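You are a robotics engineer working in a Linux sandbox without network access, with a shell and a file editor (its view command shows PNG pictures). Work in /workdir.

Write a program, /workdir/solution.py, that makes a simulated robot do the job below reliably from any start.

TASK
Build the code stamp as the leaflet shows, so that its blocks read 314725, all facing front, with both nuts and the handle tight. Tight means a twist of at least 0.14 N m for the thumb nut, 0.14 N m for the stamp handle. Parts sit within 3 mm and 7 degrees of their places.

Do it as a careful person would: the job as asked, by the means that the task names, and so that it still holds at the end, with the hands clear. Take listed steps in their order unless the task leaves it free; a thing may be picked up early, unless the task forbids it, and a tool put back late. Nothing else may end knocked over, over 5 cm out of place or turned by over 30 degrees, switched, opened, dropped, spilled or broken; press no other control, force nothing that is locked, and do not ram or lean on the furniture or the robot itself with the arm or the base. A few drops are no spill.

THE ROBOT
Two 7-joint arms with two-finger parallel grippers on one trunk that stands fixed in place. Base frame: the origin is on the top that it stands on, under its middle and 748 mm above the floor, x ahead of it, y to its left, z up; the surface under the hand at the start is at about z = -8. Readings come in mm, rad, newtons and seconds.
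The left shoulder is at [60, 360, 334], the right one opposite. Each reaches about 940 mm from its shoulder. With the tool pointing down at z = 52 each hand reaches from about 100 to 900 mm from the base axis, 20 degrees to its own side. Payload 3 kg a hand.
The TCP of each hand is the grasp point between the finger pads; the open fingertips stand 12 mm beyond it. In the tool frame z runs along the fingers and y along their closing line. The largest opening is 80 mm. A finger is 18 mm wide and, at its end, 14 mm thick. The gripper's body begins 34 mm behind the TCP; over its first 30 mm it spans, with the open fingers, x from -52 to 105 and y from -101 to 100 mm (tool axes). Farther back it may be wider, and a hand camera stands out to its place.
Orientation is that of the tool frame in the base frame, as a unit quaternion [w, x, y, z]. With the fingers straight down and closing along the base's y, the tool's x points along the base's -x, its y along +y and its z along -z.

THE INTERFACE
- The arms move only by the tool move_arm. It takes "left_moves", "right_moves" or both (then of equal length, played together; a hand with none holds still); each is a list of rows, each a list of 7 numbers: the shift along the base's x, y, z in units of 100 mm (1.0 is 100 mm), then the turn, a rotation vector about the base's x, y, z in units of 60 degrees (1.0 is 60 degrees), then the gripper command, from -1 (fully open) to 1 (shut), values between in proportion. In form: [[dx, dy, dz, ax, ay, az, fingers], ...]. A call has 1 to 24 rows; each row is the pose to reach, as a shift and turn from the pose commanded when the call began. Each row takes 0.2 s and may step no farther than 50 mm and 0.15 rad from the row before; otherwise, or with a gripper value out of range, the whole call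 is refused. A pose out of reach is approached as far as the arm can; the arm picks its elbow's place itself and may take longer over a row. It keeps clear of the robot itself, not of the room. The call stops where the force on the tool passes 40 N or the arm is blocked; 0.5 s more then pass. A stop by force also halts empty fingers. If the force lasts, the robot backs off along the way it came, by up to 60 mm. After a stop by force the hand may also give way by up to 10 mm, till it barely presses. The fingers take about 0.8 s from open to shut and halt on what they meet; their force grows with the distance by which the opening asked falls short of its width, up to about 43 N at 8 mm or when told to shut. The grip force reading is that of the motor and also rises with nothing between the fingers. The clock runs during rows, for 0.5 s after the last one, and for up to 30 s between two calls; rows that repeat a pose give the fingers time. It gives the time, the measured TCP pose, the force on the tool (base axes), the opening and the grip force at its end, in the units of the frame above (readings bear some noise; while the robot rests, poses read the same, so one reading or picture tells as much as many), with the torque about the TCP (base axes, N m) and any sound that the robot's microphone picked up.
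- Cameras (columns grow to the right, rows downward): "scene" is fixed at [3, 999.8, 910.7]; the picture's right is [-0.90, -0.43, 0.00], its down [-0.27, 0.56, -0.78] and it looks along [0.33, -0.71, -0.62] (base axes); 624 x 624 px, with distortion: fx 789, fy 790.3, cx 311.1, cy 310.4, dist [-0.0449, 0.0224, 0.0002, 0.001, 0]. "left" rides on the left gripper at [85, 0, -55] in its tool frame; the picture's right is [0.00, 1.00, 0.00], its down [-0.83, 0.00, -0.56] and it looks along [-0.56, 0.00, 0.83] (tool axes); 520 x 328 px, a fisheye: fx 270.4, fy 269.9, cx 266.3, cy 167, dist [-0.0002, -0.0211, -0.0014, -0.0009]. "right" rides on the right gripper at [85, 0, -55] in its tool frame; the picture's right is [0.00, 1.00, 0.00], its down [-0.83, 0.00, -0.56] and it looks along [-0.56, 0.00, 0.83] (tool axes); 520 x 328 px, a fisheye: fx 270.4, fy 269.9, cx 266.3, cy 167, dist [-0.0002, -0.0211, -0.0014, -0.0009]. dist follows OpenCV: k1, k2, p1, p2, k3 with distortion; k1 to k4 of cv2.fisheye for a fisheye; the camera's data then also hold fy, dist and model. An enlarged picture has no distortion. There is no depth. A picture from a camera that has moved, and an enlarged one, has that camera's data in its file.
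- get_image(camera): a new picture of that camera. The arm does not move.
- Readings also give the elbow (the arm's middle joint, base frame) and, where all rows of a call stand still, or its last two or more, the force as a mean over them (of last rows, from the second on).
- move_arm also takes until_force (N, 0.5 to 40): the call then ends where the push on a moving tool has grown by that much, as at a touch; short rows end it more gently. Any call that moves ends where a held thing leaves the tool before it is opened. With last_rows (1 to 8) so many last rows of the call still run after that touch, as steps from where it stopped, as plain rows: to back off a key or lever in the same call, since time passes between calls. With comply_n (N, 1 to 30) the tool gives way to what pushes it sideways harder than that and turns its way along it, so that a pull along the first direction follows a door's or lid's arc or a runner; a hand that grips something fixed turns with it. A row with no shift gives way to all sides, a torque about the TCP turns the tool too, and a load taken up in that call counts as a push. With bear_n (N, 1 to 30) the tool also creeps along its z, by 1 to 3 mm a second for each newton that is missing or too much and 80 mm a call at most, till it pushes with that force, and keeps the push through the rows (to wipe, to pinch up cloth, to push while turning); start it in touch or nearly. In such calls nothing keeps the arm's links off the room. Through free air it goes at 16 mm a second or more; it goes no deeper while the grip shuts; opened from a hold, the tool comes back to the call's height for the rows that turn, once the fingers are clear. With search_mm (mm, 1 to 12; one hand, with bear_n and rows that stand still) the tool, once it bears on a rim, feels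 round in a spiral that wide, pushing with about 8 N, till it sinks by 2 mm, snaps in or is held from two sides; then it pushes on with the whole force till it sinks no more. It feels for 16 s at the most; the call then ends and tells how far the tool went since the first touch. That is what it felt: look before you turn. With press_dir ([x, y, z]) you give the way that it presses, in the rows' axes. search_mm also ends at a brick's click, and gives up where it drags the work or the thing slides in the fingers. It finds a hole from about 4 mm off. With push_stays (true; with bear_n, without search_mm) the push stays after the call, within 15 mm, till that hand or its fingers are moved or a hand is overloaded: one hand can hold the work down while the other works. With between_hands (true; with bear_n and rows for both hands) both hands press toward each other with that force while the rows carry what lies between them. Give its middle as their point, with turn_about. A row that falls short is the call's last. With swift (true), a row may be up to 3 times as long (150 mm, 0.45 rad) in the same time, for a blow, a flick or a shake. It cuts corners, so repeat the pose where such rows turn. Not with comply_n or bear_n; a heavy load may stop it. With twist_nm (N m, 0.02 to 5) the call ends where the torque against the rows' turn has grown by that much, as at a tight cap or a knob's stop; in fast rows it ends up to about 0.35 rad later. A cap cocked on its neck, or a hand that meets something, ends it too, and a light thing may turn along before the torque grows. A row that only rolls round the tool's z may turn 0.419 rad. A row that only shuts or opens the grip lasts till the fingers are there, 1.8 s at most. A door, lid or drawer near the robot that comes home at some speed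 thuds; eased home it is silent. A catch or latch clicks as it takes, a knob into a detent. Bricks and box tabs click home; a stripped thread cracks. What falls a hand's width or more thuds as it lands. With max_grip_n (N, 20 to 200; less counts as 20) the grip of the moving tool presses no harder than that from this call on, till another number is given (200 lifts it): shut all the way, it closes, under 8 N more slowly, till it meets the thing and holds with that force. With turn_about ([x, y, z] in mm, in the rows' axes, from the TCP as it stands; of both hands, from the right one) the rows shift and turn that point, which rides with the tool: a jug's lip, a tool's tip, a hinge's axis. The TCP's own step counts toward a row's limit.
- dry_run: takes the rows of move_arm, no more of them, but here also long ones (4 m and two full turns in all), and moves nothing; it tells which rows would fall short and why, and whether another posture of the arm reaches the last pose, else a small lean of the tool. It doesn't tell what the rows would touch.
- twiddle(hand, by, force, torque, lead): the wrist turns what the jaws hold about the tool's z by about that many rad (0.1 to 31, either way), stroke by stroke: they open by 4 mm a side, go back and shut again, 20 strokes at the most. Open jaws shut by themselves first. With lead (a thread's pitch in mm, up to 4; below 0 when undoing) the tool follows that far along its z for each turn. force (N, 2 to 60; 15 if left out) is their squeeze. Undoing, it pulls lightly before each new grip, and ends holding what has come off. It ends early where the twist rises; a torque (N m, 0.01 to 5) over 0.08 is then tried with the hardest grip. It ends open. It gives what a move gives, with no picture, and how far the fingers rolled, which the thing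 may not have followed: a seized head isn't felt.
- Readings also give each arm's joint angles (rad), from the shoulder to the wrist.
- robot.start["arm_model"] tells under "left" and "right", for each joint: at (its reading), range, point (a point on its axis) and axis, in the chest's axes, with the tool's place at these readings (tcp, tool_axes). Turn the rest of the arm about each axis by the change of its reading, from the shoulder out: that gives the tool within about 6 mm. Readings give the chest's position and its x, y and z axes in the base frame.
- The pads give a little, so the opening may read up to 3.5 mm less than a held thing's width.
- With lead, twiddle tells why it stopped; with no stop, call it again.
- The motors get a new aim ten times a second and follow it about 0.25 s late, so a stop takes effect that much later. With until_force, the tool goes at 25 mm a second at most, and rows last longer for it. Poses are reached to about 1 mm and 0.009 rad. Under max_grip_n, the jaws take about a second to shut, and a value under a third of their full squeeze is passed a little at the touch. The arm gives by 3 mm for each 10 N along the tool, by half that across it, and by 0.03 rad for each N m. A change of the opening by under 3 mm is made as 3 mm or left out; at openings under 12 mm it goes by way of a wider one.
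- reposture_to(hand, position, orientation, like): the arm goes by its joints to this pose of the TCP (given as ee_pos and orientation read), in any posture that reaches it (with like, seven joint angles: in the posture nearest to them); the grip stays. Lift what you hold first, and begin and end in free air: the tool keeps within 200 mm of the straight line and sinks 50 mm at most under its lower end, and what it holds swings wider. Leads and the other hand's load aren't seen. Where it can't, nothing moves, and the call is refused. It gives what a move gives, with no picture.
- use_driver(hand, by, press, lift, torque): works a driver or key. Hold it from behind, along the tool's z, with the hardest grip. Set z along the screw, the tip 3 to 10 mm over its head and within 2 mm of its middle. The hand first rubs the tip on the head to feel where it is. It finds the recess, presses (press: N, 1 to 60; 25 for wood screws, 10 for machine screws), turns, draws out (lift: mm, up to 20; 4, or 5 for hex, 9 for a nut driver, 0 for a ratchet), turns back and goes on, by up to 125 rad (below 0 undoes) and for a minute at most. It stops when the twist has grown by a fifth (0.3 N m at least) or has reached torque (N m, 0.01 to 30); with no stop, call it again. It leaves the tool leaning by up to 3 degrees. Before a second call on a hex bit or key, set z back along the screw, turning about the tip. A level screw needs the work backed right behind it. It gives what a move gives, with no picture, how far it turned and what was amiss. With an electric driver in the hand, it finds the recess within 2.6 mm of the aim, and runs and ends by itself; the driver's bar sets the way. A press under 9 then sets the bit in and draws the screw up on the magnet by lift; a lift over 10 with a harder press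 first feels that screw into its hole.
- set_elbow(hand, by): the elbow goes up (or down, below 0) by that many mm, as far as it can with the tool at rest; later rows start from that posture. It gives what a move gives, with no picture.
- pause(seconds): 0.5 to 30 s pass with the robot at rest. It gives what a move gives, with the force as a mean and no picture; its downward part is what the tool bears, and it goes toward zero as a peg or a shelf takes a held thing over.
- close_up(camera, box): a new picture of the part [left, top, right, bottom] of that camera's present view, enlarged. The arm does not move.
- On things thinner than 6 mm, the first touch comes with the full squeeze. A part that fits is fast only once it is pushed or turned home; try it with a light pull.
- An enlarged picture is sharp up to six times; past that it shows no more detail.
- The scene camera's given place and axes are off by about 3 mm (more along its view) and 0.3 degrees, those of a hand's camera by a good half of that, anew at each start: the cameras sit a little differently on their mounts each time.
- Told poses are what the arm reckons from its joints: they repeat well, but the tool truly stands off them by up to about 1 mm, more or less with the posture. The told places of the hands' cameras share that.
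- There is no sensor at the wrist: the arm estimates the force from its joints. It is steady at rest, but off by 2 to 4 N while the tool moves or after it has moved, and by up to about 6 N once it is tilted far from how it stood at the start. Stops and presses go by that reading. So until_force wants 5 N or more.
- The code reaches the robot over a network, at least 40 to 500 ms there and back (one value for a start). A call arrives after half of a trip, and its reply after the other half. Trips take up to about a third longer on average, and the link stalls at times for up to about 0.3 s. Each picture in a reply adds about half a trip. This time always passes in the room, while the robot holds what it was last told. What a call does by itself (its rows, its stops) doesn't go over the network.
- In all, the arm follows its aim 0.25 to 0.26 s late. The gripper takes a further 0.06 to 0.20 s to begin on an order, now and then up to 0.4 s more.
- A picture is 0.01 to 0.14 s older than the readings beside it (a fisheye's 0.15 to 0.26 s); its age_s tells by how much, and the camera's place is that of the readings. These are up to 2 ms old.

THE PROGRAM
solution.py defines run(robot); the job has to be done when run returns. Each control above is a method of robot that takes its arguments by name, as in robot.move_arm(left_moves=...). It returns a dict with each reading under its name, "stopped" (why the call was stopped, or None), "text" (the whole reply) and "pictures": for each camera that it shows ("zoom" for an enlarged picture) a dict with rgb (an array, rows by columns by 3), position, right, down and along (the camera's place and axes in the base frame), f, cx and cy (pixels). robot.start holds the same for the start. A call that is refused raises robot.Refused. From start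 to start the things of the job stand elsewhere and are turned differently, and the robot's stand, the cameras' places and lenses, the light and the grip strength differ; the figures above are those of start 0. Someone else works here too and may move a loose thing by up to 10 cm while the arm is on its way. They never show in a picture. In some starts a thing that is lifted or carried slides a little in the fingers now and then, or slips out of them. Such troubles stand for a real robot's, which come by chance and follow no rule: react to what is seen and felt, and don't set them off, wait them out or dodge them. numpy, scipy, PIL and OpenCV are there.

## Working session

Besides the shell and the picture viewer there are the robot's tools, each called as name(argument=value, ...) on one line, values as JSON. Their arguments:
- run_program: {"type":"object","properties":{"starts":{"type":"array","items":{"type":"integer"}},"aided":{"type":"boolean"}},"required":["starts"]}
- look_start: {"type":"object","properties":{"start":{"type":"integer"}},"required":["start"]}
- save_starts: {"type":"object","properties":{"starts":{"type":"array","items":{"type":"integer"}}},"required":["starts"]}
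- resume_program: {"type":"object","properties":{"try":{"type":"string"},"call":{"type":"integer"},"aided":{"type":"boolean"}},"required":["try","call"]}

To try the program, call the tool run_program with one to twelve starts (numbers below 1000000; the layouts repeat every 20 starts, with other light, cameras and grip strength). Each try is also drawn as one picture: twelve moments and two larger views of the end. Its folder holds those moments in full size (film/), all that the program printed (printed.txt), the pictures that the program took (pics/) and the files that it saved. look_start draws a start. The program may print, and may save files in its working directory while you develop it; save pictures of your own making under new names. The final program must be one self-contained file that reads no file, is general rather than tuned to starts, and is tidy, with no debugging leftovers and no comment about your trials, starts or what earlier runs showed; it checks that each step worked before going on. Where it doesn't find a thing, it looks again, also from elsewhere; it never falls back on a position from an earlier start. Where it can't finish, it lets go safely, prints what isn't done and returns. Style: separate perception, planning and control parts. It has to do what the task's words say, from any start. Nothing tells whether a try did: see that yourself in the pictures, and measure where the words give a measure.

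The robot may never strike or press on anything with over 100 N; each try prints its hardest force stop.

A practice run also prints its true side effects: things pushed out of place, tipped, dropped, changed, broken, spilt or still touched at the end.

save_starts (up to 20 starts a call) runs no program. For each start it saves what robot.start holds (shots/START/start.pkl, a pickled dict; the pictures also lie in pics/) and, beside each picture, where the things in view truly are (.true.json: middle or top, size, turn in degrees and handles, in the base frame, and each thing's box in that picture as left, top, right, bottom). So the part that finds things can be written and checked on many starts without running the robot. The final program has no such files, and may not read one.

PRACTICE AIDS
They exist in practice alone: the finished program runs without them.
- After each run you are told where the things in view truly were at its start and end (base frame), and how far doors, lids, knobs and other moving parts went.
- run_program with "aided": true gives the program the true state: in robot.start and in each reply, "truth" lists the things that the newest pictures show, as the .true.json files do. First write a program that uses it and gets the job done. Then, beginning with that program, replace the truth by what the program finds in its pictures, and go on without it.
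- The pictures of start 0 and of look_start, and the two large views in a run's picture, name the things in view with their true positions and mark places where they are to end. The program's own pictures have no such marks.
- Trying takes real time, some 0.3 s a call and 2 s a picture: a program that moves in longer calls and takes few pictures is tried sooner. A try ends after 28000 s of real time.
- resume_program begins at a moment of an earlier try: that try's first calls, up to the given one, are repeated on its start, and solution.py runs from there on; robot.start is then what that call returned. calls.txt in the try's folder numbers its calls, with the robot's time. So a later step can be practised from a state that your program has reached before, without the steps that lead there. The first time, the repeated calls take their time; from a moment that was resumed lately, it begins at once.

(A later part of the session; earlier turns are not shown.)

```bash
cd /workdir && cat src/0*.py src/1*.py src/2*.py 2>/dev/null | head -420
```

```text
"""Builds the code stamp: six number blocks, the back plate, two thumb nuts and the handle.

The hand cameras are calibrated on the stamp frame. Every part is then found by its colour,
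measured by fitting its model to edges, picked, measured again in the fingers, put in place
and checked. A part that has fallen over is stood up first.

Sections: geometry, models, perception, planning, control, the job. Lengths are in mm.
"""

from dataclasses import dataclass, replace
from functools import cache, cached_property, lru_cache
from itertools import islice, pairwise, product

import cv2
import numpy as np
from scipy.fft import dctn, idctn
from scipy.spatial.transform import Rotation

CODE = "314725"


# ----------------------------------------------------------------------------
# Geometry
# ----------------------------------------------------------------------------

UP = np.array([0.0, 0.0, 1.0])


def unit(v):
    v = np.asarray(v, float)
    return v / np.maximum(np.linalg.norm(v, axis=-1, keepdims=True), 1e-12)


def turn(axis, degrees):
    """Rotation matrix about 'x', 'y' or 'z'."""
    k, R = "xyz".index(axis), np.eye(3)
    cos, sin = np.cos(np.radians(degrees)), np.sin(np.radians(degrees))
    R[k - 2, k - 2], R[k - 2, k - 1], R[k - 1, k - 2], R[k - 1, k - 1] = cos, -sin, sin, cos
    return R


def from_rotvec(w):
    return Rotation.from_rotvec(w).as_matrix()


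def to_rotvec(R):
    return Rotation.from_matrix(R).as_rotvec()


def angle_between(a, b):
    return np.degrees(np.arccos(np.clip(unit(a) @ unit(b), -1, 1)))


def swing(a, b):
    """The smallest rotation that takes direction a to direction b."""
    axis = np.cross(a, b)
    if np.linalg.norm(axis) < 1e-9:
        axis = np.cross(a, [0.3, 0.8, 0.52])
    return from_rotvec(unit(axis) * np.radians(angle_between(a, b)))


def heading(v):
    return np.degrees(np.arctan2(v[1], v[0]))


def wrap(degrees):
    return (degrees + 180.0) % 360.0 - 180.0


class Pose:
    """A rigid transform: rotation R and position p (mm)."""

    def __init__(self, R=None, p=(0, 0, 0)):
        self.R = np.eye(3) if R is None else np.array(R, float)
        self.p = np.array(p, float)

    def __matmul__(self, other):
        return Pose(self.R @ other.R, self.R @ other.p + self.p)

    def __call__(self, points):
        return np.asarray(points, float) @ self.R.T + self.p

    def inverse(self):
        return Pose(self.R.T, -self.R.T @ self.p)

    def local(self, points):
        return (np.asarray(points, float) - self.p) @ self.R

    def shifted(self, by):
        return Pose(self.R, self.p + by)

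    def raised(self, height):
        return self.shifted(UP * height)

    def at_height(self, z):
        return Pose(self.R, [self.p[0], self.p[1], z])

    def nudged(self, step):
        """Shifted by step[:3] and turned about its own origin by step[3:]."""
        return Pose(from_rotvec(step[3:]) @ self.R, self.p + step[:3])

    def step_to(self, other):
        return np.r_[other.p - self.p, to_rotvec(other.R @ self.R.T)]

    def gap_to(self, other):
        """Distance (mm) and angle (degrees) to another pose."""
        step = self.step_to(other)
        return np.linalg.norm(step[:3]), np.degrees(np.linalg.norm(step[3:]))

    @property
    def yaw(self):
        return heading(self.R[:, 0])

    @property
    def tilt(self):
        return angle_between(self.R[:, 2], UP)


# Kinds of edges: against the background, within the part, and round a hole.
OUTLINE, CREASE, HOLE = 0, 1, 2


class Box:
    """A box with rounded edges, given by two opposite corners."""

    def __init__(self, low, high, bevel=0.0, spacing=1.5, counts=None):
        self.low, self.high, self.bevel = np.array(low, float), np.array(high, float), bevel
        self.spacing, self.counts = spacing, counts

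    @cached_property
    def ridges(self):
        """Points on the edges of the unrounded core, with their faces' normals."""
        middle, half = (self.low + self.high) / 2, (self.high - self.low) / 2
        rows = []
        for k, s, t in product(range(3), (-1, 1), (-1, 1)):
            along, first, second = np.eye(3)[k], s * np.eye(3)[k - 1], t * np.eye(3)[k - 2]
            count = self.counts[k] if self.counts else max(2, int(2 * half[k] / self.spacing))
            for x in np.linspace(-1, 1, count) * (half[k] - min(1.5, half[k] / 2)):
                point = middle + (half - self.bevel) * (first + second) + x * along
                rows.append([point, along, first, second])
        return np.array(rows).transpose(1, 0, 2)

    def edges(self, eye):
        points, along, first, second = self.ridges
        sight = eye - points
        faces = ((sight * first).sum(1) > self.bevel) * 1 + ((sight * second).sum(1) > self.bevel)
        normals = unit(np.cross(along, sight))
        normals *= np.sign((normals * (first + second)).sum(1) + 1e-9)[:, None]
        outward = np.where((faces == 1)[:, None], normals, unit(first + second))
        kinds = np.where(faces == 1, OUTLINE, CREASE)
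        return points + self.bevel * outward, normals, kinds, faces > 0

    def distance(self, points):
        middle, half = (self.low + self.high) / 2, (self.high - self.low) / 2
        beyond = np.abs(points - middle) - half + self.bevel
        return (np.linalg.norm(np.maximum(beyond, 0), axis=-1)
                + np.minimum(beyond.max(-1), 0) - self.bevel)

    @cached_property
    def hulls(self):
        return [np.array(list(product(*zip(self.low, self.high))))]

    def surface(self, spacing):
        """Points all over the faces."""
        lines = [np.linspace(a, b, int(np.ceil((b - a) / spacing)) + 1) for a, b in zip(self.low, self.high)]
        points = np.stack(np.meshgrid(*lines), -1).reshape(-1, 3)
        return points[((points == self.low) | (points == self.high)).any(1)]


class Lathe:
    """A turned solid about a line parallel to z; profile rows are (radius, z), rising."""

    def __init__(self, profile, centre=(0, 0), spacing=1.5):
        self.profile = np.array(profile, float)
        self.centre = np.array([*centre, 0.0])
        self.spacing = spacing

    @cached_property
    def skin(self):
        """Points along the closed profile, and outward normals there."""
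        line = np.vstack([[0, self.profile[0, 1]], self.profile, [0, self.profile[-1, 1]]])
        points, normals = [], []
        for a, b in pairwise(line):
            length = np.linalg.norm(b - a)
            if length > 1e-6:
                for t in np.linspace(0, 1, max(2, int(length / self.spacing) + 1)):
                    points.append(a + t * (b - a))
                    normals.append([(b - a)[1] / length, (a - b)[0] / length])
        return np.array(points), np.array(normals)

    def edges(self, eye):
        points, normals = self.skin
        count = max(16, int(2 * np.pi * points[:, 0].max() / self.spacing))
        around = np.linspace(0, 2 * np.pi, count + 1)
        radial = np.stack([np.cos(around), np.sin(around), 0 * around], -1)[:, None]
        grid = self.centre + radial * points[:, :1] + UP * points[:, 1:]
        facing = radial * normals[:, :1] + UP * normals[:, 1:]
        seen = ((eye - grid) * facing).sum(-1)
        found, outward = [], []
        for a, b in ((np.s_[:-1], np.s_[1:]), (np.s_[:-1, :-1], np.s_[:-1, 1:])):
            flips = seen[a] * seen[b] < 0
            t = (seen[a][flips] / (seen[a][flips] - seen[b][flips]))[:, None]
            found.append(grid[a][flips] * (1 - t) + grid[b][flips] * t)
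            outward.append(unit(facing[a][flips] * (1 - t) + facing[b][flips] * t))
        found, outward = np.vstack(found), np.vstack(outward)
        return found, outward, np.full(len(found), OUTLINE), np.ones(len(found), bool)

    def distance(self, points):
        """Distance to the surface, near enough for hiding and clearance tests."""
        radii, heights = self.profile.T
        z = points[..., 2]
        radius = np.linalg.norm((points - self.centre)[..., :2], axis=-1)
        side = radius - np.interp(z, heights, radii)
        ends = np.maximum(heights[0] - z, z - heights[-1])
        return (np.hypot(np.maximum(side, 0), np.maximum(ends, 0))
                + np.minimum(np.maximum(side, ends), 0))

    @cached_property
    def hulls(self):
        around = np.linspace(0, 2 * np.pi, 20, endpoint=False)
        ring = np.stack([np.cos(around), np.sin(around), 0 * around], -1)
        rings = [self.centre + ring * r + UP * z for r, z in self.profile]
        return [np.vstack(pair) for pair in pairwise(rings)]


class Rim:
    """A line drawn on a face that looks along +z (or -z), such as the lip of a hole."""

    def __init__(self, points, tangents, centre, kind, facing=1):
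        self.points, self.tangents = np.array(points, float), np.array(tangents, float)
        self.centre, self.kind, self.facing = np.array(centre, float), kind, facing

    @classmethod
    def circle(cls, centre, radius, count, kind=HOLE, facing=1):
        around = np.linspace(0, 2 * np.pi, count, endpoint=False)
        radial = np.stack([np.cos(around), np.sin(around), 0 * around], -1)
        return cls(centre + radius * radial, np.cross(UP, radial), centre, kind, facing)

    @classmethod
    def rectangle(cls, centre, width, depth, count=6):
        points, tangents = [], []
        half = np.array([width, depth, 0]) / 2
        for k, side, t in product((0, 1), (-1, 1), np.linspace(-0.75, 0.75, count)):
            points.append(centre + half * (side * np.eye(3)[k] + t * np.eye(3)[1 - k]))
            tangents.append(np.eye(3)[1 - k])
        return cls(points, tangents, centre, HOLE)

    def edges(self, eye):
        sight = unit(eye - self.points)
        normals = unit(np.cross(self.tangents, sight))
        normals *= np.sign((normals * (self.points - self.centre)).sum(1))[:, None]
        return self.points, normals, np.full(len(sight), self.kind), sight[:, 2] * self.facing > 0.2


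class Shape:
    """The solids of a part and the rims on them, in the part's own frame."""

    MARCH = np.r_[1.0:10:1.0, 10:40:2.0, 40:100:4.0]

    def __init__(self, solids, rims=(), unseen=()):
        self.drawn = list(solids) + list(rims)
        self.solids = list(solids) + list(unseen)
        self.hulls = [hull for solid in self.solids for hull in solid.hulls]
        self.corners = np.vstack(self.hulls)
        self.middle = (self.corners.min(0) + self.corners.max(0)) / 2
        self.radius = np.linalg.norm(self.corners - self.middle, axis=1).max()

    def distance(self, points):
        return np.min([solid.distance(points) for solid in self.solids], axis=0)

    def blocks(self, points, directions):
        """Whether rays from the points run into the shape."""
        steps = points[:, None] + directions[:, None] * self.MARCH[:, None]
        return self.distance(steps).min(1) < -0.15

    def edges(self, eye):
        """Edge points seen from the eye, their outward normals across the sight, and kinds."""
        points, normals, kinds, shown = map(np.concatenate, zip(*(d.edges(eye) for d in self.drawn)))
        points, normals, kinds = points[shown], normals[shown], kinds[shown]
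        sight = unit(eye - points)
        backed = (kinds == OUTLINE) & self.blocks(points + 0.4 * normals, -sight)
        kinds = np.where(backed, CREASE, kinds)
        shown = ~self.blocks(points, sight)
        return points[shown], normals[shown], kinds[shown]


# ----------------------------------------------------------------------------
# Models of the kit and of the gripper
# ----------------------------------------------------------------------------

# The frame's origin is the middle of its top face: x runs along the row, -y is the front.
BOARD_Z, TABLE_Z = -19.0, -31.0
POCKETS_X = (np.arange(6) - 2.5) * 20.0
POSTS_X = (-74.0, 74.0)
POST_TOP, PLATE_TOP, STUD_HEIGHT = 33.0, 23.0, 10.0
CLEAR_Z = 62.0

FRAME = Shape(
    [Box([-86, -18, -14], [86, 18, 0], 0.3, counts=(44, 10, 3))]
    + [Lathe([(2.8, 0), (2.8, 21), (3, 21.2), (3, 32.2), (2.2, POST_TOP)], (x, 0), 2.5) for x in POSTS_X],
    [Rim.rectangle(np.array([x, 0, 0]), 15.0, 18.9) for x in POCKETS_X],
    unseen=[Box([min(68 * s, 95 * s), -27, BOARD_Z], [max(68 * s, 95 * s), 27, -4]) for s in (-1, 1)])

BLOCK = Shape(
    [Box([-8.5, -12, 0.9], [8.5, 12, 16], 0.6), Box([-7.1, -9.1, -13], [7.1, 9.1, 3], 0.5)],
    unseen=[Box([-5.5, -7.5, -16], [5.5, 7.5, -13])])

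# The print on the blocks' tops, one character to the mm, with the bar at the front.
DIGITS = dict(zip("3147250", np.float32([[[mark == "#" for mark in word] for word in line.split()] for line in """\
............  ............  ............  ............  ............  ............  ............
...#####....  ......###...  ....#####...  ..########..  ....#####...  ..########..  ....####....
..#######...  .....####...  ....#####...  ..########..  ...#######..  ..########..  ...######...
..########..  ...######...  ...######...  ..########..  ..########..  ..########..  ..########..
.####.####..  ...######...  ...######...  ......####..  ..####.####.  ..####......  ..########..
.####..###..  ...#.####...  ...######...  ......####..  ..###..####.  ..###.......  ..###..###..
......####..  .....####...  ...##.###...  ......###...  ..###..####.  ..#######...  ..###..###..
.....#####..  .....####...  ..###.###...  .....####...  ..###..####.  ..########..  ..###..###..
.....####...  .....####...  ..###.###...  .....####...  .......###..  ..########..  ..###..###..
.....#####..  .....####...  ..###.###...  ....####....  ......####..  ..###..####.  ..###..###..
......####..  .....####...  ..##..###...  ....####....  .....####...  .......####.  ..###..###..
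.......###..  .....####...  .###..###...  ....####....  ....####....  .......####.  ..###..###..
.####..###..  .....####...  .#########..  ...####.....  ....####....  ..###..####.  ..###..###..
.####..###..  .....####...  .#########..  ...####.....  ...####.....  ..###..####.  ..###..###..
.####.####..  .....####...  .#########..  ...####.....  ...###......  ..###..###..  ..########..
..########..  .....####...  ......####..  ...####.....  ..#########.  ..########..  ..########..
..#######...  .....####...  ......###...  ...####.....  ..#########.  ..########..  ...######...
...#####....  .....####...  ......###...  ...####.....  ..#########.  ...######...  ....####....
............  ............  ............  ............  ............  ............  ............
.##########.  .##########.  .##########.  .##########.  .##########.  .##########.  .##########.
.##########.  .##########.  .##########.  .##########.  .##########.  .##########.  .##########.
............  ............  ............  ............  ............  ............  ............
""".splitlines()]).swapaxes(0, 1)))

PLATE = Shape(
    [Box([-86, -14, -8], [86, 14, 0], 0.4, counts=(44, 10, 3)),
     Lathe([(4, 0), (4, STUD_HEIGHT - 0.8), (3.2, STUD_HEIGHT)], spacing=2.0)],
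    [Rim.circle(np.array([x, 0, 0]), 3.9, 14, CREASE) for x in POSTS_X])

NUT = Shape(
    [Lathe([(8, -7.5), (8, -3.5), (12.9, -3.49), (12.9, 7.5)], spacing=1.0)],
    [Rim.circle(np.array([0, 0, 7.5 * s]), 3.3, 32, HOLE, s) for s in (-1, 1)])

HANDLE = Shape(
    [Lathe([(13, 0), (13, 12.9), (12.3, 12.91), (9.3, 24.3), (10.6, 33.4), (17.9, 46), (17.9, 60.8),
            (16.6, 64), (9.7, 70), (1, 71.5)])],
    [Rim.circle(np.array([0, 0, 12.9]), 13, 54, CREASE)])

# The ends of the posts and of the stud that stand out of the plate, by their x in the frame.
THREADS = {x: Shape([Lathe([(radius, PLATE_TOP - 4), (radius, POST_TOP - 0.9), (radius - 0.8, POST_TOP)], (x, 0), 0.6)],
                    unseen=[Box([x - 12, -14, PLATE_TOP - 8], [x + 12, 14, PLATE_TOP + 1])])
           for x, radius in ((POSTS_X[0], 3), (POSTS_X[1], 3), (0, 4))}

# The kit's board with its ribs, rests and peg; the leaflet and the wall behind it, the basket on its left.
BOARD = Box([-390, -120, TABLE_Z], [390, 180, BOARD_Z])
BENCH = Shape(
    [BOARD]
    + [Box([x - 11, y - 14, BOARD_Z], [x + 11, y + 14, BOARD_Z + 6])
       for x in (-150, -200, -250, -300) for y in (-50, 20)]
    + [Box([x - 5, 29, BOARD_Z], [x + 5, 71, BOARD_Z + 10]) for x in (180, 280)]
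    + [Box([291, -46, BOARD_Z], [299, -38, BOARD_Z + 9])]
    + [Box([-280, 195 + 14 * k, TABLE_Z], [280, 700, 10 + 40 * k]) for k in range(7)]
    + [Box([-700, 400, TABLE_Z], [700, 700, 900]), Box([-700, -70, TABLE_Z], [-405, 700, 36]),
       Box([-700, -50, TABLE_Z], [-437, 700, 60]), Box([-700, -50, TABLE_Z], [-455, 700, 90])])


@dataclass(eq=False)
class Kind:
    """What parts of one kind have in common; all in the part's own frame."""

    shape: Shape
    rests: list     # directions that can point up when it lies on the board, upright first
    topples: list   # for each of these, the tilt from which it still settles there
    sides: list     # ways to close the fingers on it: (angle about z, width)
    holds: list     # (height of the spot between the pads, how far that lies beyond the TCP)
    entry: float    # how far above its place it meets the pocket, post or stud
    pitch: float = 0.0

    @cached_property
    def faces(self):
        """The rests together with their opposites on a part's sides, each with its topple."""
        return [(unit(up) * [sign, sign, 1], topple) for up, topple in zip(self.rests, self.topples)
                for sign in (1, -1) if sign > 0 or any(up[:2])]


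ALL_ROUND = list(range(0, 360, 15))
BLOCKS = Kind(BLOCK, [UP, [1, 0, 0], [0, 1, 0], -UP], [4, 24, 20, 0],
              [(90, 24), (270, 24), (0, 17), (180, 17)], [(8.5, 6), (9, 9), (12, 9)], entry=17)
PLATES = Kind(PLATE, [UP], [28], [(90, 28), (270, 28)], [(-4, 6), (-4, 10)], entry=18)
NUTS = Kind(NUT, [UP, [0, 1, 0], -UP], [26, 10, 0],
            [(angle, 26) for angle in ALL_ROUND], [(2, 4.5), (2, 8), (-1, 8)], entry=10, pitch=1.0)
HANDLES = Kind(HANDLE, [UP, [0, 0.994, 0.108]], [0, 16],
               [(angle, 36) for angle in ALL_ROUND], [(53.5, 3), (53.5, 7)], entry=10, pitch=1.25)

# The turns about z that leave a part as it was.
SPINS = {BLOCKS: [0], PLATES: [0, 180], NUTS: ALL_ROUND[::2], HANDLES: ALL_ROUND[::2]}


# The tool frame with the fingers straight down and the camera towards the robot.
DOWN = np.diag([-1.0, 1.0, -1.0])
FINGER_TIP = 12.0


def mirrored(low, high):
    """The box between two corners and its mirror image in y."""
    return [Box(low, high), Box([low[0], -high[1], low[2]], [high[0], -low[1], high[2]])]


def pads(gap):
    return mirrored([-9, gap / 2, -6], [9, gap / 2 + 9.5, FINGER_TIP])


def fingers(gap):
    return (mirrored([-9, gap / 2, -6], [9, gap / 2 + 14, FINGER_TIP])
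            + mirrored([-10, gap / 2 + 6, -16], [10, gap / 2 + 20, -6])
            + mirrored([-11, gap / 2 + 10, -34], [11, gap / 2 + 26, -16]))


HAND_BODY = [Box([-20, -102, -60], [20, 102, -34]), Box([-29, -102, -103], [29, 102, -60]),
             Box([-52, -22, -85], [-28, 22, -42]), Box([72, -15, -78], [107, 15, -40]),
             Box([-46, -92, -150], [46, 92, -103]), Box([-60, -60, -260], [60, 60, -150])]
```

```bash
cd /workdir && sed -n 1,340p src/30_perception.py
```

```text
# ----------------------------------------------------------------------------
# Perception
# ----------------------------------------------------------------------------

# Qualities of a pose: known for sure, in need of no second thought, just believed, worth a closer look.
CERTAIN, CONVINCING, PLAUSIBLE, FAINT = 2.0, 0.62, 0.42, 0.36
LEGIBLE = 0.72


def camera_pose(data):
    u, _, v = np.linalg.svd(np.stack([data["right"], data["down"], data["along"]], 1))
    return Pose(u @ v, data["position"])


def disc(radius):
    return cv2.getStructuringElement(cv2.MORPH_ELLIPSE, (2 * int(radius) + 1,) * 2)


def window(image, corner, size, outside=0.0):
    """The part of an image that begins at a corner, which may lie outside it."""
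    shift = np.float32([[1, 0, -corner[0]], [0, 1, -corner[1]]])
    return cv2.warpAffine(image, shift, tuple(map(int, size)), borderValue=outside)


def sample(image, pixels):
    """Bilinear samples of an image at an array of (column, row) places."""
    grid = pixels.reshape(len(pixels), -1, 2).astype(np.float32)
    values = cv2.remap(image, grid, None, cv2.INTER_LINEAR, borderMode=cv2.BORDER_REPLICATE)
    return values.reshape(pixels.shape[:-1] + image.shape[2:])


class Picture:
    """An enlarged picture (a plain pinhole view) with the poses of its camera and hand."""

    def __init__(self, data, camera, tool, gap, white):
        self.rgb, self.f, self.centre = data["rgb"], data["f"], np.array([data["cx"], data["cy"]])
        self.camera, self.tool, self.gap, self.white = camera, tool, gap, white
        self.size = np.array(self.rgb.shape[1::-1])
        self.masks = {}

    def project(self, points):
        local = self.camera.local(points)
        return self.f * local[..., :2] / np.maximum(local[..., 2:], 1.0) + self.centre

    def rays(self, pixels):
        flat = (np.asarray(pixels, float) - self.centre) / self.f
        return unit(np.concatenate([flat, np.ones_like(flat[..., :1])], -1) @ self.camera.R.T)

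    def on_level(self, pixels, z):
        rays = self.rays(pixels)
        return self.camera.p + rays * ((z - self.camera.p[2]) / rays[..., 2:])

    def scale_at(self, point):
        """Pixels per mm near a point."""
        return self.f / max(self.camera.local(point)[2], 1.0)

    def contains(self, pixels, margin=0):
        return np.all((pixels >= margin) & (pixels <= self.size - 1 - margin), axis=-1)

    @cached_property
    def colour(self):
        """The smoothed picture with the camera's colour cast taken out."""
        return cv2.GaussianBlur(self.rgb.astype(np.float32) / np.float32(self.white), (0, 0), 0.9)

    @cached_property
    def grey(self):
        return self.colour.mean(-1)

    @cached_property
    def hsv(self):
        """Hue, saturation and value; the saturation is made up for glare that outshines the board."""
        hsv = cv2.cvtColor(cv2.GaussianBlur(self.colour, (0, 0), 0.8), cv2.COLOR_RGB2HSV)
        hsv[..., 1] *= np.clip(self.colour.min(-1) / (0.7 * np.percentile(self.grey, 70)), 1, 2) ** 2
        return hsv

    def painted(self, paint):
        if paint not in self.masks:
            self.masks[paint] = np.float32(paint(self))
        return self.masks[paint]

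    @cached_property
    def gripper(self):
        return self.tool, Shape(fingers(self.gap + 2.5))

    def flatten(self, image, plane, half_width, half_depth, scale):
        """The image as it lies on the plane z = 0 of a pose, with +y up; and where it is seen."""
        x = (np.arange(round(2 * half_width * scale)) + 0.5) / scale - half_width
        y = half_depth - (np.arange(round(2 * half_depth * scale)) + 0.5) / scale
        pixels = self.project(plane(np.stack([*np.meshgrid(x, y), np.zeros((len(y), len(x)))], -1)))
        blur = 0.4 * self.scale_at(plane.p) / scale
        if blur > 0.7:
            image = cv2.GaussianBlur(image, (0, 0), blur)
        return sample(image, pixels), self.contains(pixels)

    def silhouette(self, solid, pose, shrink):
        """A solid's outline, filled, in a picture that is smaller by `shrink`; and its corner."""
        hulls = [np.clip((self.project(pose(hull)) + 0.5) / shrink - 0.5, -200, 720) for hull in solid.hulls]
        corner = np.floor(np.vstack(hulls).min(0))
        mask = np.zeros(np.int32(np.vstack(hulls).max(0) - corner + 2)[::-1], np.uint8)
        for hull in hulls:
            cv2.fillConvexPoly(mask, cv2.convexHull(np.int32((hull - corner) * 16)), 1, shift=4)
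        return np.float32(mask), corner


def ramp(values, low, high):
    return np.clip((values - low) / (high - low), 0, 1)


@dataclass(frozen=True)
class Hue:
    """A paint: rates pixels from 0 to 1 by how near they are to a hue (degrees), if vivid enough.

    A glossy part mirrors the room along its outline, where edges count that much without paint.
    """

    hue: float
    spread: float
    vivid: float
    gloss: float = 0.25

    def __call__(self, picture):
        hues, saturation, _ = cv2.split(picture.hsv)
        return (ramp(np.abs(wrap(hues - self.hue)), 1.3 * self.spread, 0.7 * self.spread)
                * ramp(saturation, self.vivid - 0.08, self.vivid + 0.08))


def unshaded(grey):
    """Brightness relative to the board, rebuilt from its sharp steps alone so that soft shadows drop out."""
    light = np.log(cv2.GaussianBlur(grey, (0, 0), 1.0) + 5)
    dx, dy = np.diff(light, axis=1, append=light[:, -1:]), np.diff(light, axis=0, append=light[-1:])
    sharp = ramp(cv2.dilate(np.hypot(dx, dy), disc(2)), 0.012, 0.03)
    sources = np.diff(dx * sharp, axis=1, prepend=0) + np.diff(dy * sharp, axis=0, prepend=0)
    rows, columns = (2 * np.cos(np.pi * np.arange(count) / count) - 2 for count in light.shape)
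    light = idctn(dctn(sources) / np.minimum(rows[:, None] + columns, -1e-6))
    return np.exp(light - np.percentile(light, 60))


def black_paint(picture):
    return ramp(unshaded(picture.grey), 0.82, 0.64) * ramp(picture.hsv[..., 1], 0.4, 0.25)


def find_edges(picture, shape, pose, paint, reach, hiders):
    """Searches across each edge of the model; gives the model's points, the directions of
    search, the pixels found, how clear each find is (0 to 1), and how many there would be
    with nothing in the way."""
    points, normals, kinds = shape.edges(pose.local(picture.camera.p))
    world = pose(points)
    pixels = picture.project(world)
    keep = picture.contains(pixels, 4)
    for place, hider in [picture.gripper, *hiders]:
        if np.linalg.norm(place(hider.middle) - pose(shape.middle)) > hider.radius + shape.radius + 70:
            continue
        local = place.local(world + 0.8 * normals @ pose.R.T)
        sight = unit(place.local(picture.camera.p) - local)
        keep &= ~hider.blocks(local - sight, sight)
    points, normals, kinds, world, pixels = (a[keep] for a in (points, normals, kinds, world, pixels))
    if not len(points):
        return points, pixels, pixels, np.zeros(0), len(keep)

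    across = unit(picture.project(world + 0.1 * normals @ pose.R.T) - pixels)
    along = across[:, ::-1] * [1, -1]
    scale = picture.scale_at(pose.p)
    radius = max(2.0, reach * scale)
    offsets = np.arange(-np.ceil(radius) - 4, np.ceil(radius) + 4.1, 0.5)
    grid = (pixels[:, None, None] + across[:, None, None] * offsets[:, None, None]
            + along[:, None, None] * np.arange(-2, 3)[:, None])
    colours = sample(picture.colour, grid).mean(2)
    change = (colours[:, 8:-4] - colours[:, 4:-8]) / np.sqrt(colours[:, 6:-6].mean(-1, keepdims=True).mean(1, keepdims=True) + 10)
    score = np.linalg.norm(change, axis=-1)
    dark_inside = (kinds == HOLE) | (kinds == OUTLINE) & (paint is black_paint)
    score[dark_inside] *= change[dark_inside].mean(-1) > 0
    if isinstance(paint, Hue):
        painted = sample(picture.painted(paint), grid).mean(2)
        inside = cv2.dilate(painted, np.ones((1, int(2 * scale) + 1), np.uint8), anchor=(int(2 * scale), 0))
        leaves = np.maximum(ramp(inside[:, :-12] - painted[:, 12:], 0, 0.5), paint.gloss)
        score[kinds == OUTLINE] *= leaves[kinds == OUTLINE]
    offsets = offsets[7:-7]
    before, peak, after = score[:, :-2], score[:, 1:-1], score[:, 2:]
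    peak = peak * (peak >= np.maximum(before, after))
    best = np.arange(len(points)), (peak * np.exp(-0.5 * (offsets / radius) ** 2)).argmax(1)
    before, peak, after = before[best], peak[best], after[best]
    shift = 0.25 * (before - after) / np.minimum(before - 2 * peak + after, -1e-6)
    found = pixels + across * (offsets[best[1]] + np.clip(shift, -0.25, 0.25))[:, None]
    clear = ramp(peak, 0.2, 1.0)
    return points, across, found, clear * np.where(kinds == CREASE, 0.5, 1.0), len(keep)


def stiffness(shift, degrees, axes=np.eye(3)):
    """How firmly a pose is known, from its likely shifts and turns about the given axes."""
    spread = np.r_[np.broadcast_to(shift, 3), np.radians(np.broadcast_to(degrees, 3))]
    both = np.kron(np.eye(2), axes)
    return both @ np.diag(spread ** -2.0) @ both.T


def fit(shape, guess, pictures, prior, reach, paint=None, hiders=(), calibrate=False):
    """Fits a model to the edges in pictures, starting within `reach` mm of the truth.

    Gives the pose, the share of the model's edges that were found, and the correction to
    the camera's mount (none unless calibrate is set).
    """
    pose, mount = guess, Pose()
    cameras = [picture.camera for picture in pictures]
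    priors = np.zeros((12, 12))
    priors[:6, :6] = prior
    priors[6:, 6:] = stiffness(2.0, 0.25) if calibrate else stiffness(1e-3, 1e-4)
    support = 0.0
    for span in [*np.geomspace(reach, 0.5, 7), 0.5]:
        slopes, misses, weights, tolerances, total = [], [], [], [], 0
        for picture in pictures:
            points, across, found, clear, count = find_edges(picture, shape, pose, paint, span, hiders)
            total += count
            world = pose(points)
            local = picture.camera.local(world)
            scale = picture.scale_at(pose.p)
            pull = np.c_[across, -(across * local[:, :2]).sum(1) / local[:, 2]] * picture.f / local[:, 2:]
            pull_world = pull @ picture.camera.R.T
            slopes.append(np.c_[pull_world, np.cross(world - pose.p, pull_world), -pull, -np.cross(local, pull)])
            misses.append(((picture.project(world) - found) * across).sum(1))
            weights.append(clear * 0.25 / (0.3 + 0.06 * scale) ** 2)
            tolerances.append(np.full(len(points), max(0.5 * span * scale, 1.0)))
        slopes, misses, weights, tolerances = map(np.concatenate, (slopes, misses, weights, tolerances))
        if len(misses) < 12:
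            return guess, 0.0, Pose()
        offset = np.r_[guess.step_to(pose), Pose().step_to(mount)]
        step = np.zeros(12)
        for _ in range(6):
            trust = weights / (1 + ((misses + slopes @ step) / tolerances) ** 2) ** 2
            step = -np.linalg.solve(slopes.T @ (slopes * trust[:, None]) + priors,
                                    slopes.T @ (trust * misses) + priors @ offset)
        pose = pose.nudged(step[:6])
        hits = (weights > 0) & (np.abs(misses + slopes @ step) < 1.3 * tolerances)
        support = float(hits.sum() / max(len(hits), 0.4 * total))
        if calibrate:
            mount = mount @ Pose().nudged(step[6:])
            for picture, camera in zip(pictures, cameras):
                picture.camera = camera @ mount
    return pose, support, mount


def best_match(image, template, angles):
    """The best place (row, column) and angle of a turned template in an image, and its score."""
    side = int(np.hypot(*template.shape)) | 1
    best = (-1.0, None, None)
    for angle in angles:
        warp = cv2.getRotationMatrix2D((np.array(template.shape[::-1]) - 1) / 2, angle, 1)
        warp[:, 2] += (side - np.array(template.shape[::-1])) / 2
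        turned = cv2.warpAffine(template, warp, (side, side), borderMode=cv2.BORDER_REPLICATE)
        mask = cv2.warpAffine(np.ones_like(template), warp, (side, side))
        padded = cv2.copyMakeBorder(image, *[side // 2] * 4, cv2.BORDER_REFLECT)
        scores = cv2.matchTemplate(padded, turned, cv2.TM_CCOEFF_NORMED, mask=np.float32(mask > 0.9))
        scores[~(np.abs(scores) <= 1)] = 0
        place = np.unravel_index(scores.argmax(), scores.shape)
        best = max(best, (scores[place], place, angle), key=lambda match: match[0])
    return best


def find_frame(picture, centre):
    """Looks for the row of six dark pockets round a place; gives the frame's pose or None."""
    half = 260
    image, seen = picture.flatten(np.log(picture.grey + 5), Pose(p=centre), half, half, 0.5)
    image[~seen] = np.median(image)
    image += np.random.default_rng(0).normal(0, 0.02, image.shape).astype(np.float32)
    template = np.ones((32, 150), np.float32)
    for x in POCKETS_X:
        template[7:25, int(68 + x):int(82 + x)] = 0
    template = cv2.resize(template, None, fx=0.5, fy=0.5, interpolation=cv2.INTER_AREA)
    score, (row, column), yaw = best_match(image, template, range(-180, 0, 3))
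    if score < 0.45:
        return None
    middle = picture.project(centre + [2 * column + 1 - half, half - 2 * row - 1, 0])
    fits = [fit(FRAME, Pose(turn("z", yaw), picture.on_level(middle, centre[2] + dz)), [picture],
                stiffness(10, (0.3, 0.3, 3)), 4.0) for dz in (-12, 0, 12)]
    pose, support, _ = max(fits, key=lambda result: result[1])
    return pose if support > 0.5 else None


def board_white(picture, frame):
    """The colour cast of a picture, from the bare grey board behind the frame."""
    patch, seen = picture.flatten(picture.rgb, frame @ Pose(p=[0, 60, BOARD_Z]), 90, 50, 0.5)
    colour = np.median(patch[seen], axis=0)
    return colour / colour.mean()


@dataclass(eq=False)
class Part:
    """One loose part: what it looks like, where it belongs in the frame, and where it is."""

    name: str
    kind: Kind
    paint: object
    place: Pose = None
    digit: str = None
    pose: Pose = None

    @property
    def shape(self):
        return self.kind.shape

    @property
    def middle(self):
        return self.pose(self.shape.middle)


def kit_parts():
    """The parts in the leaflet's order, and the two spare blocks."""
    paints = {"3": Hue(46, 10, 0.4), "1": Hue(3, 11, 0.35), "4": Hue(129, 40, 0.18),
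              "7": Hue(274, 28, 0.2), "2": Hue(23, 10, 0.5), "5": Hue(222, 28, 0.28)}
    brass = Hue(41, 15, 0.35)
    wanted = [Part(f"block {digit}", BLOCKS, paints[digit], Pose(p=[x, 0, -0.9]), digit)
              for digit, x in zip(CODE, POCKETS_X)]
    wanted.append(Part("back plate", PLATES, black_paint, Pose(p=[0, 0, PLATE_TOP])))
    wanted += [Part(f"{side} thumb nut", NUTS, brass, Pose(p=[x, 0, PLATE_TOP + 7.5]))
               for side, x in zip(("left", "right"), POSTS_X)]
    wanted.append(Part("handle", HANDLES, Hue(32, 20, 0.28, gloss=0.5), Pose(p=[0, 0, PLATE_TOP])))
    return wanted, [Part("block 6", BLOCKS, Hue(343, 24, 0.2)), Part("block 0", BLOCKS, None)]


class Cover:
    """Rates outlines of a part in a picture: +1 for each mm2 of its paint, -1 for each without."""

    UNSEEN = -0.25

    def __init__(self, picture, part, near, hiders, floor=-np.inf):
        """Hiders that stay under the height `floor` are left out."""
        self.picture, self.shape = picture, part.shape
        self.shrink = max(1, int(picture.scale_at(near) / 1.4))
        self.scale = picture.scale_at(near) / self.shrink
        paint = cv2.resize(picture.painted(part.paint), None, fx=1 / self.shrink, fy=1 / self.shrink,
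                           interpolation=cv2.INTER_AREA)
        self.seen = np.ones_like(paint)
        for pose, shape in [picture.gripper, *hiders]:
            for solid in shape.solids:
                corners = pose(np.vstack(solid.hulls))
                if picture.camera.local(corners)[:, 2].min() > 10 and corners[:, 2].max() > floor:
                    mask, corner = picture.silhouette(solid, pose, self.shrink)
                    behind = window(mask, -corner, paint.shape[::-1]) > 0
                    same_paint = paint[behind].sum() > 0.6 * behind.sum()
                    self.seen[behind & (same_paint | (paint < 0.5))] = 0
```

```bash
cd /workdir && sed -n 341,660p src/30_perception.py; tail -14 src/20_models.py
```

```text
        self.paint = cv2.morphologyEx(paint * self.seen, cv2.MORPH_CLOSE, disc(2.5 * self.scale))
        self.seen = np.maximum(self.seen, self.paint)
        self.worth = 2 * self.paint - self.seen + self.UNSEEN * (1 - self.seen)

    def gains(self, pose, reach):
        """The outline's worth at all shifts of up to `reach` mm."""
        mask, corner = self.picture.silhouette(self.shape, pose, self.shrink)
        pad = int(reach * self.scale)
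        around = window(self.worth, corner - pad, np.array(mask.shape[::-1]) + 2 * pad, self.UNSEEN)
        return cv2.matchTemplate(around, mask, cv2.TM_CCORR) / self.scale ** 2

    def gain(self, pose):
        return self.gains(pose, 0).item()

    def share(self, pose):
        """How far the outline is painted, where it is in sight, and a ring round it isn't."""
        mask, corner = self.picture.silhouette(self.shape, pose, self.shrink)
        pad = int(12 * self.scale)
        mask = np.pad(mask, pad)
        ring = cv2.dilate(mask, disc(pad)) - cv2.dilate(mask, disc(pad // 2))
        paint, seen = (window(image, corner - pad, mask.shape[::-1]) for image in (self.paint, self.seen))
        inside = (paint * mask).sum() / max((seen * mask).sum(), 0.4 * mask.sum(), 1)
        outside = (paint * ring).sum() / max(ring.sum(), 1)
        return float(inside * (1 - ramp(outside, 0.2, 0.7)))

    def best_ray(self, pose, reach):
        """The ray on which the part's middle covers most, if it keeps its orientation."""
        gains = self.gains(pose, reach)
        shift = np.array(np.unravel_index(gains.argmax(), gains.shape)[::-1]) - len(gains) // 2
        return self.picture.rays(self.picture.project(pose(self.shape.middle)) + shift * self.shrink)

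    def blobs(self, level):
        """Places on a level where patches of the part's paint lie."""
        patches = cv2.morphologyEx(np.uint8(self.paint > 0.6), cv2.MORPH_OPEN, disc(4 * self.scale))
        _, _, stats, centres = cv2.connectedComponentsWithStats(patches)
        areas = stats[1:, cv2.CC_STAT_AREA] / self.scale ** 2
        sized = (areas > 6 * self.shape.radius) & (areas < 300 * self.shape.radius)
        return self.picture.on_level((centres[1:][sized] + 0.5) * self.shrink, level)


def resting_orientations(kind):
    """For each face that a part can rest on, its orientations all round."""
    step = int(np.degrees(5.5 / kind.shape.radius))
    return [[turn("z", yaw) @ swing(unit(up), UP) for yaw in range(0, 1 if kind.pitch and not up[1] else 360, step)]
            for up in kind.rests]


def resting_height(shape, R):
    """How high the middle of a shape is when its lowest point touches a level top."""
    return -((shape.corners - shape.middle) @ R[2]).min()


def outline_guesses(covers, orientations, near, reach, level):
    """A pose for each orientation that best covers the paint in all pictures; the best first."""
    shape, guesses = covers[0].shape, []
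    for R in orientations:
        pose = Pose(R, near - R @ shape.middle)
        normal = 1e-3 * np.outer(UP, UP)
        target = normal @ UP * (level + resting_height(shape, R))
        for cover in covers:
            ray = cover.best_ray(pose, reach)
            across = np.eye(3) - np.outer(ray, ray)
            normal, target = normal + across, target + across @ cover.picture.camera.p
        guesses.append(pose.shifted(np.linalg.solve(normal, target) - near))
    return sorted(guesses, key=lambda guess: -sum(cover.gain(guess) for cover in covers))


def distinct(shape, poses, count):
    """The first few poses that don't fill nearly the same space."""
    kept = []
    for pose in poses:
        if len(kept) < count and all(shape.distance(other.local(pose(shape.corners))).max() > 2.5 for other in kept):
            kept.append(pose)
    return kept


def best_fit(part, covers, guesses, prior, hiders, reach=None):
    """The best of the fits from several guesses, and its quality (0 to 1)."""
    pictures = [cover.picture for cover in covers]
    reach = reach or max(2.5, part.shape.radius / 15)
    fits = [fit(part.shape, guess, pictures, prior, reach, part.paint, hiders)[:2] for guess in guesses]
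    rated = [(pose, support * min(cover.share(pose) for cover in covers)) for pose, support in fits]
    return max(rated, key=lambda result: result[1])


def tidied(kind, pose):
    """A round part's pose with its x axis level."""
    if not kind.pitch:
        return pose
    axis = pose.R[:, 2]
    return Pose(turn("z", heading(axis) + 90) @ turn("x", angle_between(axis, UP)), pose.p)


def spot(part, picture, frame, hiders):
    """All poses, with their quality, in which a part may be lying in a wide picture."""
    level = frame([0, 0, BOARD_Z])[2]
    if part.paint is None:
        return spot_by_print(picture, level, hiders)
    cover = Cover(picture, part, picture.on_level(picture.size / 2, level), hiders)
    found = []
    for near in cover.blobs(level + 14):
        if BOARD.distance(frame.local(near) * [1, 1, 0] + UP * BOARD_Z) > (1 if part.kind is PLATES else 80):
            continue
        guesses = [outline_guesses([cover], orientations, near, 0.6 * part.shape.radius,
                                   level + 10 * (part.kind is PLATES))[0]
                   for orientations in resting_orientations(part.kind)]
        fits = [best_fit(part, [cover], [guess], stiffness((4, 4, 1), (2, 2, 10)), hiders)
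                for guess in guesses if cover.share(guess) > 0.6]
        fits = [(pose, quality * (1 if pose.tilt < 30 else 0.87)) for pose, quality in fits]
        found += sorted(fits, key=lambda result: -result[1])[:1]
    return [(tidied(part.kind, pose), quality) for pose, quality in found]


def spot_by_print(picture, level, hiders):
    """The white block, which has no colour to go by: the black 0 on its top."""
    centre, half = picture.on_level(picture.size / 2, level + 32), 160
    colour, seen = picture.flatten(np.log(picture.colour + 5), Pose(p=centre), half, half, 1)
    image = colour.mean(-1)
    image[~seen | (np.ptp(colour, axis=-1) > 0.28)] = np.median(image)
    image += np.random.default_rng(0).normal(0, 0.05, image.shape).astype(np.float32)
    template = cv2.GaussianBlur(np.pad(1 - DIGITS["0"], ((1, 1), (2, 2)), constant_values=1), (0, 0), 0.6)
    score, (row, column), yaw = best_match(image, template, range(0, 360, 12))
    pose = Pose(turn("z", yaw), centre + [column + 0.5 - half, half - row - 0.5, -16])
    return [(pose, score - 0.25)] if score > 0.8 else []


def cover_round(picture, part, pose, hiders):
    """A cover for a part that is thought to be near a pose."""
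    return Cover(picture, part, pose(part.shape.middle), hiders, pose(part.shape.corners)[:, 2].min() + 2)


def measure(part, pictures, sighting, level, hiders):
    """The pose of a part in close pictures from several sides, however it lies; and its quality."""
    covers = [cover_round(picture, part, sighting, hiders) for picture in pictures]
    near = sighting(part.shape.middle)
    guesses = [sighting] + [outline_guesses(covers, orientations, near, 22, level)[0]
                            for orientations in resting_orientations(part.kind)]
    pose, quality = best_fit(part, covers, guesses, stiffness(3, 8), hiders)
    if quality < CONVINCING:
        rng = np.random.default_rng(0)
        guesses, near = [pose, *guesses], pose(part.shape.middle)
        for spread in (0.5, 0.25, 0.12, 0.05):
            tried = [from_rotvec(rng.normal(0, spread, 3) * (k > 0)) @ guess.R
                     for guess in distinct(part.shape, guesses, 5) for k in range(40)]
            guesses = outline_guesses(covers, tried, near, 12, level)
            near = guesses[0](part.shape.middle)
        other = best_fit(part, covers, distinct(part.shape, guesses, 4), stiffness(3, 10), hiders)
        if other[1] > quality + 0.04:
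            pose, quality = other
    pose = tidied(part.kind, pose)
    if pose.tilt < 8:
        levelled = Pose(swing(pose.R[:, 2], UP) @ pose.R, pose.p)
        other = best_fit(part, covers, [levelled], stiffness(2, (0.02, 0.02, 3)), hiders, 1.5)
        if other[1] > quality - 0.12:
            pose, quality = other
    return tidied(part.kind, pose), quality


def remeasure(part, picture, pose, hiders):
    """The pose of a part that is thought to be within a few mm of a pose; and its quality."""
    return best_fit(part, [cover_round(picture, part, pose, hiders)], [pose], stiffness((2, 2, 1), 2), hiders, 2.5)


def measure_on_axis(part, picture, pose, hiders):
    """The pose of a part that can only have moved up or down; and its quality."""
    guesses = [pose.raised(dz) for dz in (0, 2.5)]
    return best_fit(part, [cover_round(picture, part, pose, hiders)], guesses, stiffness((0.3, 0.3, 3), 0.3), hiders)


def measure_thread(thread, picture, frame):
    """The frame's pose that puts the end of a post or stud where it is seen; and its quality."""
    guesses = [frame.shifted([x, y, 0]) for x, y in product((0, -3, 3), repeat=2)]
    fits = [fit(thread, guess, [picture], stiffness((4, 4, 0.01), 0.001), 2)[:2] for guess in guesses]
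    return max(fits, key=lambda result: result[1] - 0.02 * frame.gap_to(result[0])[0])


def measure_stamp(pictures, frame, fitted):
    """The pose of the frame with parts fitted to it, which may have slid a few cm; and its quality."""
    stamp = Shape(FRAME.drawn[:3] + [Box(part.place(solid.low), part.place(solid.high), solid.bevel, 3.0)
                                     for part in fitted for solid in part.shape.solids[:1] if not part.kind.pitch],
                  FRAME.drawn[3:], FRAME.solids[3:])
    hiders = [(part.pose, part.shape) for part in fitted if part.kind.pitch]
    guesses = [frame @ Pose(p=[x, y, 0]) for x, y in product((0, -8, 8, -16, 16), repeat=2)]
    prior = stiffness((8, 8, 0.05), (0.02, 0.02, 4))
    return max((fit(stamp, guess, pictures, prior, 5, None, hiders)[:2] for guess in guesses), key=lambda result: result[1])


def measure_held(part, picture, held, hiders):
    """The part's pose in the tool's frame, after it may have slid between the pads."""
    tool = picture.tool
    before = tool @ held
    cover = Cover(picture, part, before(part.shape.middle), ())
    slid = [(tool @ Pose(turn("y", pitch), [x, 0, 3]) @ Pose(p=[0, 0, -3]) @ held).raised(-drop)
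            for pitch in np.linspace(-1, 1, 9) * np.degrees(8 / part.shape.radius)
            for x in (-2.5, 0, 2.5) for drop in (0, 2, 4, 6, 8, 10)]
    slid.sort(key=lambda pose: -cover.gain(pose))
    straight = [before.raised(-drop) for drop in (0, 3, 6)]
    pose, quality = best_fit(part, [cover], straight, stiffness((0.5, 0.3, 3), (0.4, 0.5, 0.4), tool.R), hiders, 2)
    loose = best_fit(part, [cover], distinct(part.shape, slid, 3), stiffness((2, 0.5, 3), (1, 4, 1), tool.R), hiders, 2)
    if loose[1] > quality + 0.08:
        pose, quality = loose
    return tool.inverse() @ pose, quality


def read_block(picture, pose):
    """The digit on top of a block, whether the pose has its front right, and how sure that is."""
    top, _ = picture.flatten(picture.colour, pose @ Pose(p=[0, 0, 16]), 7.5, 11.5, 4)
    chroma = np.ptp(top, axis=-1) + 8
    ink = 1 - chroma / cv2.morphologyEx(chroma, cv2.MORPH_CLOSE, disc(12))
    scores = {(digit, forward): cv2.matchTemplate(
        ink, cv2.resize(glyph if forward else glyph[::-1, ::-1], None, fx=4, fy=4), cv2.TM_CCOEFF_NORMED).max()
        for digit, glyph in DIGITS.items() for forward in (True, False)}
    best = max(scores, key=scores.get)
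    return *best, scores[best]


def overlap(shape, pose, other):
    """Whether a shape in a pose would take up the same space as another part."""
    middle = pose(shape.middle)
    return min(other.shape.distance(other.pose.local(middle)), shape.distance(pose.local(other.middle))) < 3


class Bench:
    """What is known of the work: the frame, the parts fitted to it and sightings of the others."""

    def __init__(self, frame):
        self.frame = frame
        self.wanted, spares = kit_parts()
        self.parts = self.wanted + spares
        self.fitted = {}        # how high each fitted part stands over its place
        self.sightings = []     # (quality, part, pose)

    @property
    def level(self):
        return self.frame([0, 0, BOARD_Z])[2]

    @property
    def loose(self):
        return [part for part in self.parts if part not in self.fitted]

    def goal(self, part):
        return self.frame @ part.place

    def things(self, but=()):
        """Poses and shapes of the frame and of the parts whose places are known."""
        known = [(part.pose, part.shape) for part in self.parts if part.pose is not None and part not in but]
        return known if FRAME in but else [(self.frame, FRAME), *known]

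    def settle(self):
        """Gives each loose part its best sighting that no better one contradicts."""
        for part in self.parts:
            part.pose = self.goal(part).raised(self.fitted[part]) if part in self.fitted else None
        for quality, part, pose in sorted(self.sightings, key=lambda sighting: -sighting[0]):
            others = [other for other in self.parts if other.pose is not None and quality < CERTAIN]
            if part.pose is None and not any(overlap(part.shape, pose, other) for other in others):
                part.pose = pose

    def move_frame(self, frame):
        self.frame = frame
        self.settle()

    def forget(self, part):
        """The part isn't where it was thought to be."""
        self.sightings = [(quality, seen, pose) for quality, seen, pose in self.sightings
                          if seen.paint is not part.paint or not overlap(seen.shape, pose, part)]
        self.settle()

    def presume(self, part, pose):
        self.sightings.insert(0, (CERTAIN, part, pose))
        self.settle()

    def pin(self, part, pose):
        """The part is known to be in this pose; if it is fitted, the frame lies to match."""
        if part in self.fitted:
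            offset = pose.p - self.goal(part).p
            self.frame, self.fitted[part] = self.frame.shifted(offset * [1, 1, 0]), offset[2]
        part.pose = pose
        self.sightings = [(quality, seen, place) for quality, seen, place in self.sightings
                          if seen is not part and not overlap(seen.shape, place, part)]
        self.presume(part, pose)

    def fix(self, part, pose):
        """The part has been fitted to the frame."""
        self.fitted[part] = pose.p[2] - self.goal(part).p[2]
        self.settle()

    def doubt(self, part):
        """The part may have come out of its place."""
        del self.fitted[part]
        self.pin(part, part.pose)

    def within(self, tile, part, pose):
        return tile.distance(self.frame.local(pose(part.shape.middle))) < 0

    def survey(self, picture, tile):
        """Adds what a wide picture shows on a tile; older sightings that it doesn't bear out fade."""
        def borne_out(part, pose):
            return part.paint and Cover(picture, part, pose.p, hiders).share(pose) > 0.6

        hiders = self.things(but=self.loose)
        old = [(min(quality, CONVINCING) * 0.7 if self.within(tile, part, pose) and not borne_out(part, pose)
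                else quality, part, pose) for quality, part, pose in self.sightings if part not in self.fitted]
        new = [(quality, part, pose) for part in self.loose for pose, quality in spot(part, picture, self.frame, hiders)
               if quality > FAINT and self.within(tile, part, pose)]
        self.sightings = []
        for quality, part, pose in sorted(old + new, key=lambda sighting: -sighting[0]):
            if all(seen is not part or pose.gap_to(better)[0] > 12 for _, seen, better in self.sightings):
                self.sightings.append((quality, part, pose))
        self.settle()

    def candidates(self, part, tile):
        """Where on a tile a part has been sighted, the likeliest place first."""
        found = [(quality + 0.2 * (pose is part.pose), pose) for quality, seen, pose in self.sightings
                 if seen is part and self.within(tile, part, pose)]
        return [pose for _, pose in sorted(found, key=lambda candidate: -candidate[0])]
HAND_BODY = [Box([-20, -102, -60], [20, 102, -34]), Box([-29, -102, -103], [29, 102, -60]),
             Box([-52, -22, -85], [-28, 22, -42]), Box([72, -15, -78], [107, 15, -40]),
             Box([-46, -92, -150], [46, 92, -103]), Box([-60, -60, -260], [60, 60, -150])]
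HAND_POINTS = np.vstack([box.surface(9.0) for box in HAND_BODY])


@cache
def finger_points(gap):
    return np.vstack([box.surface(4.0) for box in fingers(gap)])


UPPER_ARM, FOREARM, WRIST = 327.0, 393.0, 207.0
LOWER_BALL = np.array([turn("z", yaw) @ turn("y", tilt) @ -UP
                       for tilt in range(0, 91, 18) for yaw in np.linspace(0, 360, 1 + tilt // 5)])
```

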